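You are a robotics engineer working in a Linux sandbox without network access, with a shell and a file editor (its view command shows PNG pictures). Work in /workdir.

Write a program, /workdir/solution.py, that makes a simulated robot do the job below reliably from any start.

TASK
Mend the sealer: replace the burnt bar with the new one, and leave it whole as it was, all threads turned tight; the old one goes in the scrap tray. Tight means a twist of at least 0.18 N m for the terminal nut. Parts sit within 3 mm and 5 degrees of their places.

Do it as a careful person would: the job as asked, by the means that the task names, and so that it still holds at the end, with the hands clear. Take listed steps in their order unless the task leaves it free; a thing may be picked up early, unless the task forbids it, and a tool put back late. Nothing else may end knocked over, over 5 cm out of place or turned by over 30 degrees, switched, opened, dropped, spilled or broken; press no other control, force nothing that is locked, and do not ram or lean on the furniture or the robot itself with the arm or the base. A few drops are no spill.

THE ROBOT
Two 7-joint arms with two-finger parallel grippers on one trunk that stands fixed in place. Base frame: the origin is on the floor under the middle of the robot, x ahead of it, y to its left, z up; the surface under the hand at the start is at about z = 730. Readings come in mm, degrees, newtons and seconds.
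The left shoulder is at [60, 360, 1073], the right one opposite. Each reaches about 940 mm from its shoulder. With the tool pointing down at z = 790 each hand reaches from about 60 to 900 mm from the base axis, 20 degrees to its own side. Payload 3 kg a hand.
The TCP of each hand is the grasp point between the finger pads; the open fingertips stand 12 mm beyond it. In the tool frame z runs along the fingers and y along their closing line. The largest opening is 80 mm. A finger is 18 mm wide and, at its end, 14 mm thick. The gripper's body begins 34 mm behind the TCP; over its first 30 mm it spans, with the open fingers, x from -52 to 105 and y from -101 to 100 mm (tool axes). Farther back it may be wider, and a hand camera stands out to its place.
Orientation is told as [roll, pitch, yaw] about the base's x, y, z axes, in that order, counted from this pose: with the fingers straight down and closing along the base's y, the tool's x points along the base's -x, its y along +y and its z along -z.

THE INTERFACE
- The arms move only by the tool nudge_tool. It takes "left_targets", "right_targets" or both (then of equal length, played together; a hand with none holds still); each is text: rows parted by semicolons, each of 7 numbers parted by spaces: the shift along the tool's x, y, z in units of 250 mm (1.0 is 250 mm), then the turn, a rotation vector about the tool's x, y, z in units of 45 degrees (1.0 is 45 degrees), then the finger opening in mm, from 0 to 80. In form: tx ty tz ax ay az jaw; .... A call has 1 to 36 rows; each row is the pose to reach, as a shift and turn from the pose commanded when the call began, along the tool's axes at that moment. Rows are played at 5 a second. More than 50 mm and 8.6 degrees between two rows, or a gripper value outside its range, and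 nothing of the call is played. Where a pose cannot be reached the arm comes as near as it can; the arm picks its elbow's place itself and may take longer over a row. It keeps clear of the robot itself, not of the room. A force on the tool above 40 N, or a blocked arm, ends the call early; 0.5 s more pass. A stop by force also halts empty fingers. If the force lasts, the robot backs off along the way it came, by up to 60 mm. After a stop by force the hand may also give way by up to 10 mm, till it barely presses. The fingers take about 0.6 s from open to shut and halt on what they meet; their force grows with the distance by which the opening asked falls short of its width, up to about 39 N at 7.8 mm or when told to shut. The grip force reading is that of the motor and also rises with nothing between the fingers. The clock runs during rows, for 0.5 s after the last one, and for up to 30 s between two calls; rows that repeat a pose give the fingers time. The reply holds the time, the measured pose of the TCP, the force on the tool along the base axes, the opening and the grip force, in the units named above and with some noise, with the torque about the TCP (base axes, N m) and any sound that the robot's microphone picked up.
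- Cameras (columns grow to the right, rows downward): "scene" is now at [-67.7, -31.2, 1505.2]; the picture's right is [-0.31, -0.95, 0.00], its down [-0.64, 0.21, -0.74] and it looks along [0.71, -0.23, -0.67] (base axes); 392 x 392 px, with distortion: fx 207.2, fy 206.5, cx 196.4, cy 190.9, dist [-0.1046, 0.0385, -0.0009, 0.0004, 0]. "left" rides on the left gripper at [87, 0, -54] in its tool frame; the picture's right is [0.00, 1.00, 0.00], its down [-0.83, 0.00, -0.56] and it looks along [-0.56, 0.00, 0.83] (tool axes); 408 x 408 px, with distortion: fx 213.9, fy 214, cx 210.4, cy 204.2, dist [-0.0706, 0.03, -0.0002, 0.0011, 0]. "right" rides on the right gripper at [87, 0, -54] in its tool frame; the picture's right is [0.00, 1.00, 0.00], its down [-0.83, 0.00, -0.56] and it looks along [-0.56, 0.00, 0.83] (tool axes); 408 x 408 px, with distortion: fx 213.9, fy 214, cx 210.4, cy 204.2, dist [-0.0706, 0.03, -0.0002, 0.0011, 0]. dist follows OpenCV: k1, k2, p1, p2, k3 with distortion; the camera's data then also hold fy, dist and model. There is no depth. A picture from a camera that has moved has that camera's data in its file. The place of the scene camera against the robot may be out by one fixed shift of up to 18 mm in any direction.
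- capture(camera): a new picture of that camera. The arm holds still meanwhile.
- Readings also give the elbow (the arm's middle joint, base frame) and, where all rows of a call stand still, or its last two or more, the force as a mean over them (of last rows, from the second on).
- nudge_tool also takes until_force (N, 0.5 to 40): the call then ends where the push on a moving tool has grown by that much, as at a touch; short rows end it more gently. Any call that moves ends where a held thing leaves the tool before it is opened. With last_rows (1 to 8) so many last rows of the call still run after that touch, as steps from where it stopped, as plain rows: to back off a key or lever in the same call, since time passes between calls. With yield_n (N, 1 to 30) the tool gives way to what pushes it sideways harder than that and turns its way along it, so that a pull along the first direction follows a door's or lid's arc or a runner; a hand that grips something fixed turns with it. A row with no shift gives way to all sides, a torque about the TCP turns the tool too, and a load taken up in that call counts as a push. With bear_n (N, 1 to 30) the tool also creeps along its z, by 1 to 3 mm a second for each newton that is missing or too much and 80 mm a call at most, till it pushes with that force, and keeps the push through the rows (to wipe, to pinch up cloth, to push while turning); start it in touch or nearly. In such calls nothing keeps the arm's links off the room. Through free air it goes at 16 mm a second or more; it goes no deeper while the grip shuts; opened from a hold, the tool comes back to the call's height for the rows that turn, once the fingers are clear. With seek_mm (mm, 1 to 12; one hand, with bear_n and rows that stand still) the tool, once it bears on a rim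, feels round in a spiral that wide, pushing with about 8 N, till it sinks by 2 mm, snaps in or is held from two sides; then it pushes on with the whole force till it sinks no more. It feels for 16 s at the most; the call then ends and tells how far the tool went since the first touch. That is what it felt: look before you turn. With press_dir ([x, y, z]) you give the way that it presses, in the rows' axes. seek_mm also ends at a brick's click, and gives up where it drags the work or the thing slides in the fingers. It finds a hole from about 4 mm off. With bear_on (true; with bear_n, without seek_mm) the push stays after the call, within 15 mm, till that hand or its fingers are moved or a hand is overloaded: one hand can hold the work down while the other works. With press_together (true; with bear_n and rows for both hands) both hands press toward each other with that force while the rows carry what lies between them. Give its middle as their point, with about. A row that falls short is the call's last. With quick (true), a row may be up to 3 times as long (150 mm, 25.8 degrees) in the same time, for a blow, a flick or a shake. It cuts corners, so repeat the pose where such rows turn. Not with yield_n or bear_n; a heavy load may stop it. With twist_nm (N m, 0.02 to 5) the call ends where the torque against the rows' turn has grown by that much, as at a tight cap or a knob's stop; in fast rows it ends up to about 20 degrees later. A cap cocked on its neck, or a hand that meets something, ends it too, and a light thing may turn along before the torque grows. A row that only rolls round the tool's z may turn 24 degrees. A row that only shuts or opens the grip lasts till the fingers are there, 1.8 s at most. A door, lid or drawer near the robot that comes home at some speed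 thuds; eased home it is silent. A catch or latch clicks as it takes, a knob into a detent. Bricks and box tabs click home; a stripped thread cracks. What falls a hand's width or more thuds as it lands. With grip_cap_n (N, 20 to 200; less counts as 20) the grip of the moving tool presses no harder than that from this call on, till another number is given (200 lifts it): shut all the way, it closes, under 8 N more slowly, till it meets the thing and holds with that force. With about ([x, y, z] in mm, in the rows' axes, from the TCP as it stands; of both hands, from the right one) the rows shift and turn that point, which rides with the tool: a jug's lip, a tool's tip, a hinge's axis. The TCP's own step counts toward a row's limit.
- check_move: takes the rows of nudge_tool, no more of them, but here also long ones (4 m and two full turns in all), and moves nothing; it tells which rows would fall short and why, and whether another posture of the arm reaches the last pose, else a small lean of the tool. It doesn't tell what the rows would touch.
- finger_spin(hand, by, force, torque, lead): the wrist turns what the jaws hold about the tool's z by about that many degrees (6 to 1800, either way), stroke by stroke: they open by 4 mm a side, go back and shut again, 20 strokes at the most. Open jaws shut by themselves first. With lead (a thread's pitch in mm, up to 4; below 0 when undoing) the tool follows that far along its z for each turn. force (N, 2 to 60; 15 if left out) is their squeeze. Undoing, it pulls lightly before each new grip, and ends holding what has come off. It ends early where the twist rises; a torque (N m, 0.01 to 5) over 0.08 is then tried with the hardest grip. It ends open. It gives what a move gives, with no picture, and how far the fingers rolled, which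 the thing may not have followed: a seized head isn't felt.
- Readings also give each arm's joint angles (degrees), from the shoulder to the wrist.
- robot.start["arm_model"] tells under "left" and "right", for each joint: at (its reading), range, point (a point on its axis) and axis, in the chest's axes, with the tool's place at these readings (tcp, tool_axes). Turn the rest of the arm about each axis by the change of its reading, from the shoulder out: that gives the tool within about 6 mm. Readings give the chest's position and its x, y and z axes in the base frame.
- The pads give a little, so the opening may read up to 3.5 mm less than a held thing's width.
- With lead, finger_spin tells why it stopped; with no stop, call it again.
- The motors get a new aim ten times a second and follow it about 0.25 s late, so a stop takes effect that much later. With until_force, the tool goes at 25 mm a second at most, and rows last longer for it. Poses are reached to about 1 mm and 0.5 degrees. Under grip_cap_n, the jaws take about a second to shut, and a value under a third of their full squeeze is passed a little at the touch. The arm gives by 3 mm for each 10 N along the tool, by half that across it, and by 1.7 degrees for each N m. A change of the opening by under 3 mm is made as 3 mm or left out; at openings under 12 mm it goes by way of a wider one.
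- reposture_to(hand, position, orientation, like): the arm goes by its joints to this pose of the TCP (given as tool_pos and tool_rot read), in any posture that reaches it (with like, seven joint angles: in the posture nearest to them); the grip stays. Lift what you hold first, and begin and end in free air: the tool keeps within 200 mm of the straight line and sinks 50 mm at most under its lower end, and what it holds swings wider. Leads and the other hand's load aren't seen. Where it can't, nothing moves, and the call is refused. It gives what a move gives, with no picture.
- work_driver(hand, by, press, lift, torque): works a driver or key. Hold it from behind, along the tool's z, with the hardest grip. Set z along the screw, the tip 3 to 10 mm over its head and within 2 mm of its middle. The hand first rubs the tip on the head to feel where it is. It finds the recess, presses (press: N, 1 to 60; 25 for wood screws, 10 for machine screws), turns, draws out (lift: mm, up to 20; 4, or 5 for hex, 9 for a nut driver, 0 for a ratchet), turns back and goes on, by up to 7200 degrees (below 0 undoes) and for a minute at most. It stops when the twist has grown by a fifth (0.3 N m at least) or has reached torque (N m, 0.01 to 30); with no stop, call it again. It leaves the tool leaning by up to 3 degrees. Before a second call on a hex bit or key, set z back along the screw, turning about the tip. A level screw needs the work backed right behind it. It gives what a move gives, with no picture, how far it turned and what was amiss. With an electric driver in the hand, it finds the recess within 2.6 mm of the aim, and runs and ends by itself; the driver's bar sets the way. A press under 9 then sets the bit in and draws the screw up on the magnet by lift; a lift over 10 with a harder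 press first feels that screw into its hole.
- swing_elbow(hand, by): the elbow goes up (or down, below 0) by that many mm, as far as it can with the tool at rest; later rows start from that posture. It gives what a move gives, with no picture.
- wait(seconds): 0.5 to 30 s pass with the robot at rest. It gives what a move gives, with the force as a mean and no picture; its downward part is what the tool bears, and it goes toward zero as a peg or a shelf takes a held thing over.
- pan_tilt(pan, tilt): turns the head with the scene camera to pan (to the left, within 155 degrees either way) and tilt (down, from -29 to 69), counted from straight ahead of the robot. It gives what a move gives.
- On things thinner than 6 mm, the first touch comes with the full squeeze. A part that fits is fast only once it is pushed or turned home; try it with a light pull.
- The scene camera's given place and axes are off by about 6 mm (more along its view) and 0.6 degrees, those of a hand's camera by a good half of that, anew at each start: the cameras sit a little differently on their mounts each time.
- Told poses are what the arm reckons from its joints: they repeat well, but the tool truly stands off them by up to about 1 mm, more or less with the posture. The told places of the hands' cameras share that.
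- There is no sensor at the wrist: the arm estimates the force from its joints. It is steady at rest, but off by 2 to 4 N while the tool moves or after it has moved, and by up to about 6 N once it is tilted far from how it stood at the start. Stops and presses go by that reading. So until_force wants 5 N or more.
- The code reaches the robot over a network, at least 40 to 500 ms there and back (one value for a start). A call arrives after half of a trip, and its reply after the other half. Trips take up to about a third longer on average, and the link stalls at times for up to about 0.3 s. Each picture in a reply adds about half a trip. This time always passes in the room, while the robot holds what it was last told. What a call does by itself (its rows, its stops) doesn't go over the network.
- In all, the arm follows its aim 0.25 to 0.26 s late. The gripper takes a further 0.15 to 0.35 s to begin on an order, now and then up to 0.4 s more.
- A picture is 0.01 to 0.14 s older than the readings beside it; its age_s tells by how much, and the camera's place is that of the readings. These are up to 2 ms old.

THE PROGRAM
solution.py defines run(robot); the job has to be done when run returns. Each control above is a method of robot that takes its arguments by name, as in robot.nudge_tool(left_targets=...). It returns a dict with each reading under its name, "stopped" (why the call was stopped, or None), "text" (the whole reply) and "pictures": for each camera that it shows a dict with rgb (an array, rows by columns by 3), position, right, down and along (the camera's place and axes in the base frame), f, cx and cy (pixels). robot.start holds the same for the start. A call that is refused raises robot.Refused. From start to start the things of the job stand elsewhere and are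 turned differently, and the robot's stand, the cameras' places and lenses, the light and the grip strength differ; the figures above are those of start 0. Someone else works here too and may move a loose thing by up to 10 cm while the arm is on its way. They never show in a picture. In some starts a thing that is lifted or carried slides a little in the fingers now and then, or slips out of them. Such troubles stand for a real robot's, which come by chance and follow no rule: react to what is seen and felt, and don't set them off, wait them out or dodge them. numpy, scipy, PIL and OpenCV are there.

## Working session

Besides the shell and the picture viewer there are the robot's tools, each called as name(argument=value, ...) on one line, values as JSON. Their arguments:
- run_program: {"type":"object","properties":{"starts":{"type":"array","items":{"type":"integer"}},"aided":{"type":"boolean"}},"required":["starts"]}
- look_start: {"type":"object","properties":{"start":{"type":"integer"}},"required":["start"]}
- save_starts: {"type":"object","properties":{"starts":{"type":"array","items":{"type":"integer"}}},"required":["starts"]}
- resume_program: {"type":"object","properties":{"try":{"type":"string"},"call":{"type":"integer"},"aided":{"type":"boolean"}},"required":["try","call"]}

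Start 0 reads:
time_s: 0.0
left_tool_pos: [483.8, 35.3, 1000.9]
left_tool_rot: [0.0, 0.0, 0.1]
left_force: [0.0, 0.0, -0.1]
left_ft_torque: [0.0, 0.0, -0.01]
left_width: 79.9
left_finger_force: 0.0
left_joint angles: [31.1, 2.4, 6.4, 126.6, -0.3, 51.0, 37.8]
left_elbow: [137.0, 302.9, 1384.9]
right_tool_pos: [522.3, -360.0, 1027.5]
right_tool_rot: [0.0, 0.0, 0.0]
right_force: [0.1, 0.0, -0.2]
right_ft_torque: [-0.01, 0.01, 0.0]
right_width: 79.9
right_finger_force: 0.0
right_joint angles: [0.6, -11.5, -0.5, 138.5, -0.2, 53.1, 0.1]
right_elbow: [77.9, -360.8, 1399.0]
chest position: [-0.1, -0.0, 1072.9]
chest axes: [[1.0, 0.0, 0.0], [0.0, 1.0, 0.0], [0.0, 0.0, 1.0]]
head pan, tilt: [-18.0, 42.1]
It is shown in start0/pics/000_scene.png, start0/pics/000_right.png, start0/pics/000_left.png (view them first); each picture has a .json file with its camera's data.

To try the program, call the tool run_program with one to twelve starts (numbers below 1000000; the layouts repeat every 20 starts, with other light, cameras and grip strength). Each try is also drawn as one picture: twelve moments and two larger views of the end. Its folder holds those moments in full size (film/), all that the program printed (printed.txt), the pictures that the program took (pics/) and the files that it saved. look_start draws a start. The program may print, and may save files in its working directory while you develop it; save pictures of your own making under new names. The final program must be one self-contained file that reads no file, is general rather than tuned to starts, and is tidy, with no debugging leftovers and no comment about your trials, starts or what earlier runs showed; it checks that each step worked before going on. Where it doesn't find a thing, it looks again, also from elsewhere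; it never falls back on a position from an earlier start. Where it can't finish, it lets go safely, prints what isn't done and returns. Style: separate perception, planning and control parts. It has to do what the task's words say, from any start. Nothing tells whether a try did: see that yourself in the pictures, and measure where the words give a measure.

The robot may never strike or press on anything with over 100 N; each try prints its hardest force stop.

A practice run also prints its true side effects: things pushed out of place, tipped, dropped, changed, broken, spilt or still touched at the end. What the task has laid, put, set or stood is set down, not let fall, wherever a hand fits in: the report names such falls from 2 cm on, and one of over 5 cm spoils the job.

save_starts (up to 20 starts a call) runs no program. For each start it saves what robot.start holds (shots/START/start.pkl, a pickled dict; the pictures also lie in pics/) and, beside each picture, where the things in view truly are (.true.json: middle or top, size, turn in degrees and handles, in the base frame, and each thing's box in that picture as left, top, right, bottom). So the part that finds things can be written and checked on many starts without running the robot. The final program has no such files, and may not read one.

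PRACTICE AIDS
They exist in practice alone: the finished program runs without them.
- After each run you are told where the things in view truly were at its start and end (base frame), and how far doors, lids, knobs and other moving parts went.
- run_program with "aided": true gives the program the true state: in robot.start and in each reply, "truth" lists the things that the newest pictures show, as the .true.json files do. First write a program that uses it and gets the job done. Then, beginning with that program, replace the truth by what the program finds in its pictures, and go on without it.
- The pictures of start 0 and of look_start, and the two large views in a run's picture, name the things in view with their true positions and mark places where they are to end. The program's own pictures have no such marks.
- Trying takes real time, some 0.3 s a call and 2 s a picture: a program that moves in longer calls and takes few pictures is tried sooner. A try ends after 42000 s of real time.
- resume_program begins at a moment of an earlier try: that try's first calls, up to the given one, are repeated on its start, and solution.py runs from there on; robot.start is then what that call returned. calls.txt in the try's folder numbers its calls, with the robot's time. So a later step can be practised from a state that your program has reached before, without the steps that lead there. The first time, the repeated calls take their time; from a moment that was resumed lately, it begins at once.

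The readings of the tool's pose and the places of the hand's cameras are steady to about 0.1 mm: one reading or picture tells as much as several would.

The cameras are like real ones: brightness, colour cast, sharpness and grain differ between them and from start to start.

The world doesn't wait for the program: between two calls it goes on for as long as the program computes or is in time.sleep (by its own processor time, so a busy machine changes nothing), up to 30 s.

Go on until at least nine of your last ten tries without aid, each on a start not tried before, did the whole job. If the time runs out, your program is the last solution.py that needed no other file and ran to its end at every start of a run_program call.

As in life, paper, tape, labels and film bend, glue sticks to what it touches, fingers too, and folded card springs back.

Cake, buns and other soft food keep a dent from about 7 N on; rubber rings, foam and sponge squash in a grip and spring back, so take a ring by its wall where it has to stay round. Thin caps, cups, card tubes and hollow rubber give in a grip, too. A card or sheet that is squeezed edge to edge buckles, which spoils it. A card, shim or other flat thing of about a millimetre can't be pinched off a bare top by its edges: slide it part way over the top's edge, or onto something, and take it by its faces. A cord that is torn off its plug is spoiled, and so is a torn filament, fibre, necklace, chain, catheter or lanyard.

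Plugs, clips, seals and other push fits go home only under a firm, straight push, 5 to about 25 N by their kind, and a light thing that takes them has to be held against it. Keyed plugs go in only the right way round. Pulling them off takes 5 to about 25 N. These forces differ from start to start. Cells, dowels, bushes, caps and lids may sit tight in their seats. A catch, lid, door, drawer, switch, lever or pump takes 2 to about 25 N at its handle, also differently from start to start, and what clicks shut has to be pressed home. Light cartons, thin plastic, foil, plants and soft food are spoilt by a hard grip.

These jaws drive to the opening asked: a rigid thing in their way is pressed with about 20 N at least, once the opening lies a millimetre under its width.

```bash
cd /workdir; ls -laR . | head -50; cat start0/pics/*.json; nproc; free -g
```

```text
.:
total 16
drwxr-xr-x  4 agent agent 4096 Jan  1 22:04 .
drwxr-xr-x 22 root  root  4096 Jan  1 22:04 ..
drwxr-xr-x  2 agent agent 4096 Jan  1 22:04 pics
drwxr-xr-x  3 agent agent 4096 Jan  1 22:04 start0

./pics:
total 8
drwxr-xr-x 2 agent agent 4096 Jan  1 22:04 .
drwxr-xr-x 4 agent agent 4096 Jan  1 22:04 ..

./start0:
total 12
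drwxr-xr-x 3 agent agent 4096 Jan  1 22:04 .
drwxr-xr-x 4 agent agent 4096 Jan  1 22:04 ..
drwxr-xr-x 2 agent agent 4096 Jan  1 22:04 pics

./start0/pics:
total 656
drwxr-xr-x 2 agent agent   4096 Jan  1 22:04 .
drwxr-xr-x 3 agent agent   4096 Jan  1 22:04 ..
-rw-r--r-- 1 agent agent    267 Jan  1  1970 000_left.json
-rw-r--r-- 1 agent agent 217110 Jan  1  1970 000_left.png
-rw-r--r-- 1 agent agent    271 Jan  1  1970 000_right.json
-rw-r--r-- 1 agent agent 232176 Jan  1  1970 000_right.png
-rw-r--r-- 1 agent agent    275 Jan  1  1970 000_scene.json
-rw-r--r-- 1 agent agent 193790 Jan  1  1970 000_scene.png
{"position": [396.5, 35.5, 1054.0], "right": [-0.0016, 1.0, 0.0008], "down": [0.8279, 0.0009, 0.561], "along": [0.561, 0.0016, -0.8279], "f": 213.9, "cx": 210.4, "cy": 204.2, "fy": 214.0, "dist": [-0.0706, 0.03, -0.0002, 0.0011, 0], "model": "radial", "age_s": 0.042}{"position": [436.4, -359.5, 1080.4], "right": [-0.0005, 1.0, 0.0003], "down": [0.8274, 0.0002, 0.5615], "along": [0.5615, 0.0006, -0.8274], "f": 213.9, "cx": 210.4, "cy": 204.2, "fy": 214.0, "dist": [-0.0706, 0.03, -0.0002, 0.0011, 0], "model": "radial", "age_s": 0.026}{"position": [-67.7, -31.2, 1505.2], "right": [-0.3084, -0.9513, 0.0], "down": [-0.6381, 0.2069, -0.7417], "along": [0.7055, -0.2287, -0.6708], "f": 207.2, "cx": 196.4, "cy": 190.9, "fy": 206.5, "dist": [-0.1046, 0.0385, -0.0009, 0.0004, 0], "model": "radial", "age_s": 0.05}2
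               total        used        free      shared  buff/cache   available
Mem:               3           0           3           0           0           3
Swap:              0           0           0
```

View /workdir/start0/pics/000_scene.png

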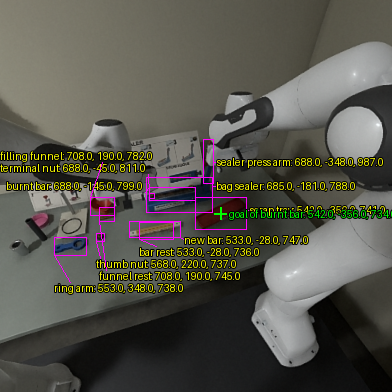

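View /workdir/start0/pics/000_right.png

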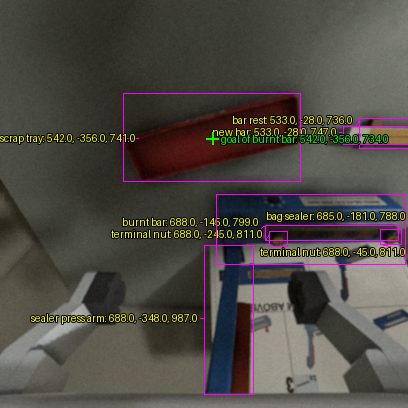

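View /workdir/start0/pics/000_left.png

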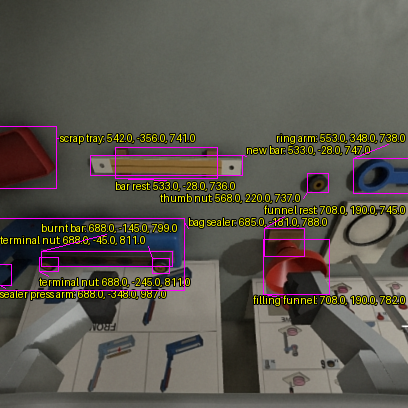

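save_starts(starts=[0,1,2,3,4,5,6,7,8,9,10,11,12,13,14,15,16,17,18,19])

```text
shots/0: start.pkl, pics/000_scene.true.json, pics/000_right.true.json, pics/000_left.true.json
shots/1: start.pkl, pics/000_scene.true.json, pics/000_right.true.json, pics/000_left.true.json
shots/2: start.pkl, pics/000_scene.true.json, pics/000_right.true.json, pics/000_left.true.json
shots/3: start.pkl, pics/000_scene.true.json, pics/000_right.true.json, pics/000_left.true.json
shots/4: start.pkl, pics/000_scene.true.json, pics/000_right.true.json, pics/000_left.true.json
shots/5: start.pkl, pics/000_scene.true.json, pics/000_right.true.json, pics/000_left.true.json
shots/6: start.pkl, pics/000_scene.true.json, pics/000_right.true.json, pics/000_left.true.json
shots/7: start.pkl, pics/000_scene.true.json, pics/000_right.true.json, pics/000_left.true.json
shots/8: start.pkl, pics/000_scene.true.json, pics/000_right.true.json, pics/000_left.true.json
shots/9: start.pkl, pics/000_scene.true.json, pics/000_right.true.json, pics/000_left.true.json
shots/10: start.pkl, pics/000_scene.true.json, pics/000_right.true.json, pics/000_left.true.json
shots/11: start.pkl, pics/000_scene.true.json, pics/000_right.true.json, pics/000_left.true.json
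shots/12: start.pkl, pics/000_scene.true.json, pics/000_right.true.json, pics/000_left.true.json
shots/13: start.pkl, pics/000_scene.true.json, pics/000_right.true.json, pics/000_left.true.json
shots/14: start.pkl, pics/000_scene.true.json, pics/000_right.true.json, pics/000_left.true.json
shots/15: start.pkl, pics/000_scene.true.json, pics/000_right.true.json, pics/000_left.true.json
shots/16: start.pkl, pics/000_scene.true.json, pics/000_right.true.json, pics/000_left.true.json
shots/17: start.pkl, pics/000_scene.true.json, pics/000_right.true.json, pics/000_left.true.json
shots/18: start.pkl, pics/000_scene.true.json, pics/000_right.true.json, pics/000_left.true.json
shots/19: start.pkl, pics/000_scene.true.json, pics/000_right.true.json, pics/000_left.true.json
```

```bash
cd /workdir; ls -R shots/0; cat shots/0/pics/000_scene.true.json; echo; python3 -c "
import pickle
d=pickle.load(open('shots/0/start.pkl','rb'))
for k,v in d.items():
    if k=='pictures':
        for c,p in v.items(): print(c,{a:(b if a!='rgb' else b.shape) for a,b in p.items()})
    else: print(k,':',v)
"; python3 -c "import cv2,scipy,numpy,sys; print(cv2.__version__,scipy.__version__,numpy.__version__,sys.version)"; pip list 2>/dev/null
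```

```text
shots/0:
pics
start.pkl

shots/0/pics:
000_left.json
000_left.png
000_left.true.json
000_right.json
000_right.png
000_right.true.json
000_scene.json
000_scene.png
000_scene.true.json
{"time_s": 0.0, "things": [{"name": "new bar", "centre": [533.0, -28.0, 747.0], "size": [230.0, 24.0, 10.0], "yaw": -91.0, "tilt": 0, "foot_top_z": [742.0, 752.0], "box": [129, 221, 180, 237]}, {"name": "terminal nut", "centre": [688.0, -45.0, 811.0], "size": [28.0, 27.0, 15.0], "yaw": -90.0, "tilt": 0, "foot_top_z": [804.0, 819.0], "box": [149, 193, 154, 198]}, {"name": "terminal nut", "centre": [688.0, -245.0, 811.0], "size": [28.0, 27.0, 15.0], "yaw": -90.0, "tilt": 0, "foot_top_z": [804.0, 819.0]}, {"name": "burnt bar", "centre": [688.0, -145.0, 799.0], "size": [230.0, 24.0, 10.0], "yaw": -90.0, "tilt": 0, "foot_top_z": [794.0, 804.0], "box": [149, 187, 195, 200]}, {"name": "sealer scrap", "top": [542.0, -356.0, 734.0], "size": [264.0, 69.0], "yaw": -76.0}, {"name": "sealer press arm", "centre": [688.0, -348.0, 987.0], "handles": [[688.0, -379.0, 1067.0]], "moves": "turns", "axis": [1.0, 0.0, 0.0], "pivot": [688.0, -320.0, 834.0], "now": 100.0, "shut_open": [0.0, 100.0], "box": [203, 139, 213, 183]}, {"name": "bar rest", "centre": [533.0, -28.0, 736.0], "size": [156.0, 44.0, 12.0], "yaw": -91.0, "tilt": 0, "foot_top_z": [730.0, 742.0], "box": [139, 222, 173, 239]}, {"name": "scrap tray", "centre": [542.0, -356.0, 741.0], "size": [270.0, 75.0, 22.0], "yaw": -76.0, "tilt": 0, "foot_top_z": [730.0, 752.0], "box": [195, 197, 246, 229]}, {"name": "thumb nut", "centre": [568.0, 220.0, 737.0], "size": [32.0, 30.0, 15.0], "yaw": -90.0, "tilt": 0, "foot_top_z": [730.0, 745.0], "box": [96, 233, 104, 241]}, {"name": "filling funnel", "centre": [708.0, 190.0, 782.0], "size": [108.0, 108.0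, 80.0], "yaw": -90.0, "tilt": 0, "foot_top_z": [742.0, 822.0], "box": [90, 197, 114, 215]}, {"name": "bag sealer", "centre": [685.0, -181.0, 788.0], "size": [332.0, 90.0, 116.0], "yaw": -90.0, "tilt": 0, "foot_top_z": [730.0, 846.0], "box": [146, 177, 212, 212]}, {"name": "funnel rest", "centre": [708.0, 190.0, 745.0], "size": [70.0, 70.0, 30.0], "yaw": -90.0, "tilt": 0, "foot_top_z": [730.0, 760.0], "box": [99, 207, 114, 221]}, {"name": "ring arm", "centre": [553.0, 348.0, 738.0], "size": [56.0, 127.0, 16.0], "yaw": 0.0, "tilt": 0, "foot_top_z": [730.0, 746.0], "box": [54, 237, 86, 255]}]}
stopped : None
text : time_s: 0.0
left_tool_pos: [483.8, 35.3, 1000.9]
left_tool_rot: [0.0, 0.0, 0.1]
left_force: [0.0, 0.0, -0.1]
left_ft_torque: [0.0, 0.0, -0.01]
left_width: 79.9
left_finger_force: 0.0
left_joint angles: [31.1, 2.4, 6.4, 126.6, -0.3, 51.0, 37.8]
left_elbow: [137.0, 302.9, 1384.9]
right_tool_pos: [522.3, -360.0, 1027.5]
right_tool_rot: [0.0, 0.0, 0.0]
right_force: [0.1, 0.0, -0.2]
right_ft_torque: [-0.01, 0.01, 0.0]
right_width: 79.9
right_finger_force: 0.0
right_joint angles: [0.6, -11.5, -0.5, 138.5, -0.2, 53.1, 0.1]
right_elbow: [77.9, -360.8, 1399.0]
chest position: [-0.1, -0.0, 1072.9]
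chest axes: [[1.0, 0.0, 0.0], [0.0, 1.0, 0.0], [0.0, 0.0, 1.0]]
head pan, tilt: [-18.0, 42.1]
time_s : 0.0
left_tool_pos : [483.8, 35.3, 1000.9]
left_tool_rot : [0.0, 0.0, 0.1]
left_force : [0.0, 0.0, -0.1]
left_ft_torque : [0.0, 0.0, -0.01]
left_width : 79.9
left_finger_force : 0.0
left_joint angles : [31.1, 2.4, 6.4, 126.6, -0.3, 51.0, 37.8]
left_elbow : [137.0, 302.9, 1384.9]
right_tool_pos : [522.3, -360.0, 1027.5]
right_tool_rot : [0.0, 0.0, 0.0]
right_force : [0.1, 0.0, -0.2]
right_ft_torque : [-0.01, 0.01, 0.0]
right_width : 79.9
right_finger_force : 0.0
right_joint angles : [0.6, -11.5, -0.5, 138.5, -0.2, 53.1, 0.1]
right_elbow : [77.9, -360.8, 1399.0]
chest position : [-0.1, -0.0, 1072.9]
chest axes : [[1.0, 0.0, 0.0], [0.0, 1.0, 0.0], [0.0, 0.0, 1.0]]
head pan, tilt : [-18.0, 42.1]
scene {'position': array([ -67.7,  -31.2, 1505.2]), 'right': array([-0.3084, -0.9513,  0.    ]), 'down': array([-0.6381,  0.2069, -0.7417]), 'along': array([ 0.7055, -0.2287, -0.6708]), 'f': 207.2, 'cx': 196.4, 'cy': 190.9, 'fy': 206.5, 'dist': array([-0.1046,  0.0385, -0.0009,  0.0004,  0.    ]), 'model': 'radial', 'age_s': 0.05, 'rgb': (392, 392, 3)}
right {'position': array([ 436.4, -359.5, 1080.4]), 'right': array([-5.e-04,  1.e+00,  3.e-04]), 'down': array([8.274e-01, 2.000e-04, 5.615e-01]), 'along': array([ 5.615e-01,  6.000e-04, -8.274e-01]), 'f': 213.9, 'cx': 210.4, 'cy': 204.2, 'fy': 214.0, 'dist': array([-0.0706,  0.03  , -0.0002,  0.0011,  0.    ]), 'model': 'radial', 'age_s': 0.026, 'rgb': (408, 408, 3)}
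left {'position': array([ 396.5,   35.5, 1054. ]), 'right': array([-1.6e-03,  1.0e+00,  8.0e-04]), 'down': array([0.8279, 0.0009, 0.561 ]), 'along': array([ 0.561 ,  0.0016, -0.8279]), 'f': 213.9, 'cx': 210.4, 'cy': 204.2, 'fy': 214.0, 'dist': array([-0.0706,  0.03  , -0.0002,  0.0011,  0.    ]), 'model': 'radial', 'age_s': 0.042, 'rgb': (408, 408, 3)}
arm_model : {'left': {'at': [31.09, 2.39, 6.39, 126.61, -0.35, 51.03, 37.76], 'range': [[-164.0, 164.0], [-99.0, 99.0], [-164.0, 164.0], [6.0, 174.0], [-164.0, 164.0], [-33.0, 179.0], [-209.0, 119.0]], 'point': [[60.0, 360.0, 0.0], [60.0, 360.0, 0.0], [71.3, 353.2, 315.7], [136.7, 303.0, 312.3], [414.3, 89.2, 134.8], [414.3, 89.2, 134.8], [483.9, 35.4, 27.8]], 'axis': [[0.0, 0.0, -1.0], [0.5164, 0.8564, 0.0], [-0.0357, 0.0215, -0.9991], [0.6084, 0.7936, -0.0046], [-0.6151, 0.4753, 0.6291], [0.6115, 0.7913, 0.0001], [0.0002, -0.0002, 1.0]], 'slides': [False, False, False, False, False, False, False], 'tcp': [483.8, 35.4, -72.2], 'tool_axes': [[-1.0, -0.0012, 0.0002], [-0.0012, 1.0, 0.0002], [-0.0002, 0.0002, -1.0]]}, 'right': {'at': [0.57, -11.55, -0.54, 138.47, -0.15, 53.05, 0.13], 'range': [[-164.0, 164.0], [-99.0, 99.0], [-164.0, 164.0], [6.0, 174.0], [-164.0, 164.0], [-33.0, 179.0], [-209.0, 119.0]], 'point': [[60.0, -360.0, 0.0], [60.0, -360.0, 0.0], [-3.2, -360.6, 309.6], [77.6, -360.6, 326.1], [434.1, -360.0, 161.4], [434.1, -360.0, 161.4], [522.2, -359.9, 54.4]], 'axis': [[0.0, 0.0, 1.0], [-0.0099, 1.0, 0.0], [-0.2001, -0.002, 0.9798], [-0.0007, 1.0, 0.0019], [0.7994, 0.0017, -0.6007], [-0.0023, 1.0, -0.0003], [0.0004, -0.0003, -1.0]], 'slides': [False, False, False, False, False, False, False], 'tcp': [522.2, -359.9, -45.6], 'tool_axes': [[-1.0, 0.0, -0.0004], [0.0, 1.0, -0.0003], [0.0004, -0.0003, -1.0]]}}
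4.12.0 1.16.1 2.3.5 3.13.15 (main, Aug  5 2026, 12:25:43) [GCC 15.3.0]
```

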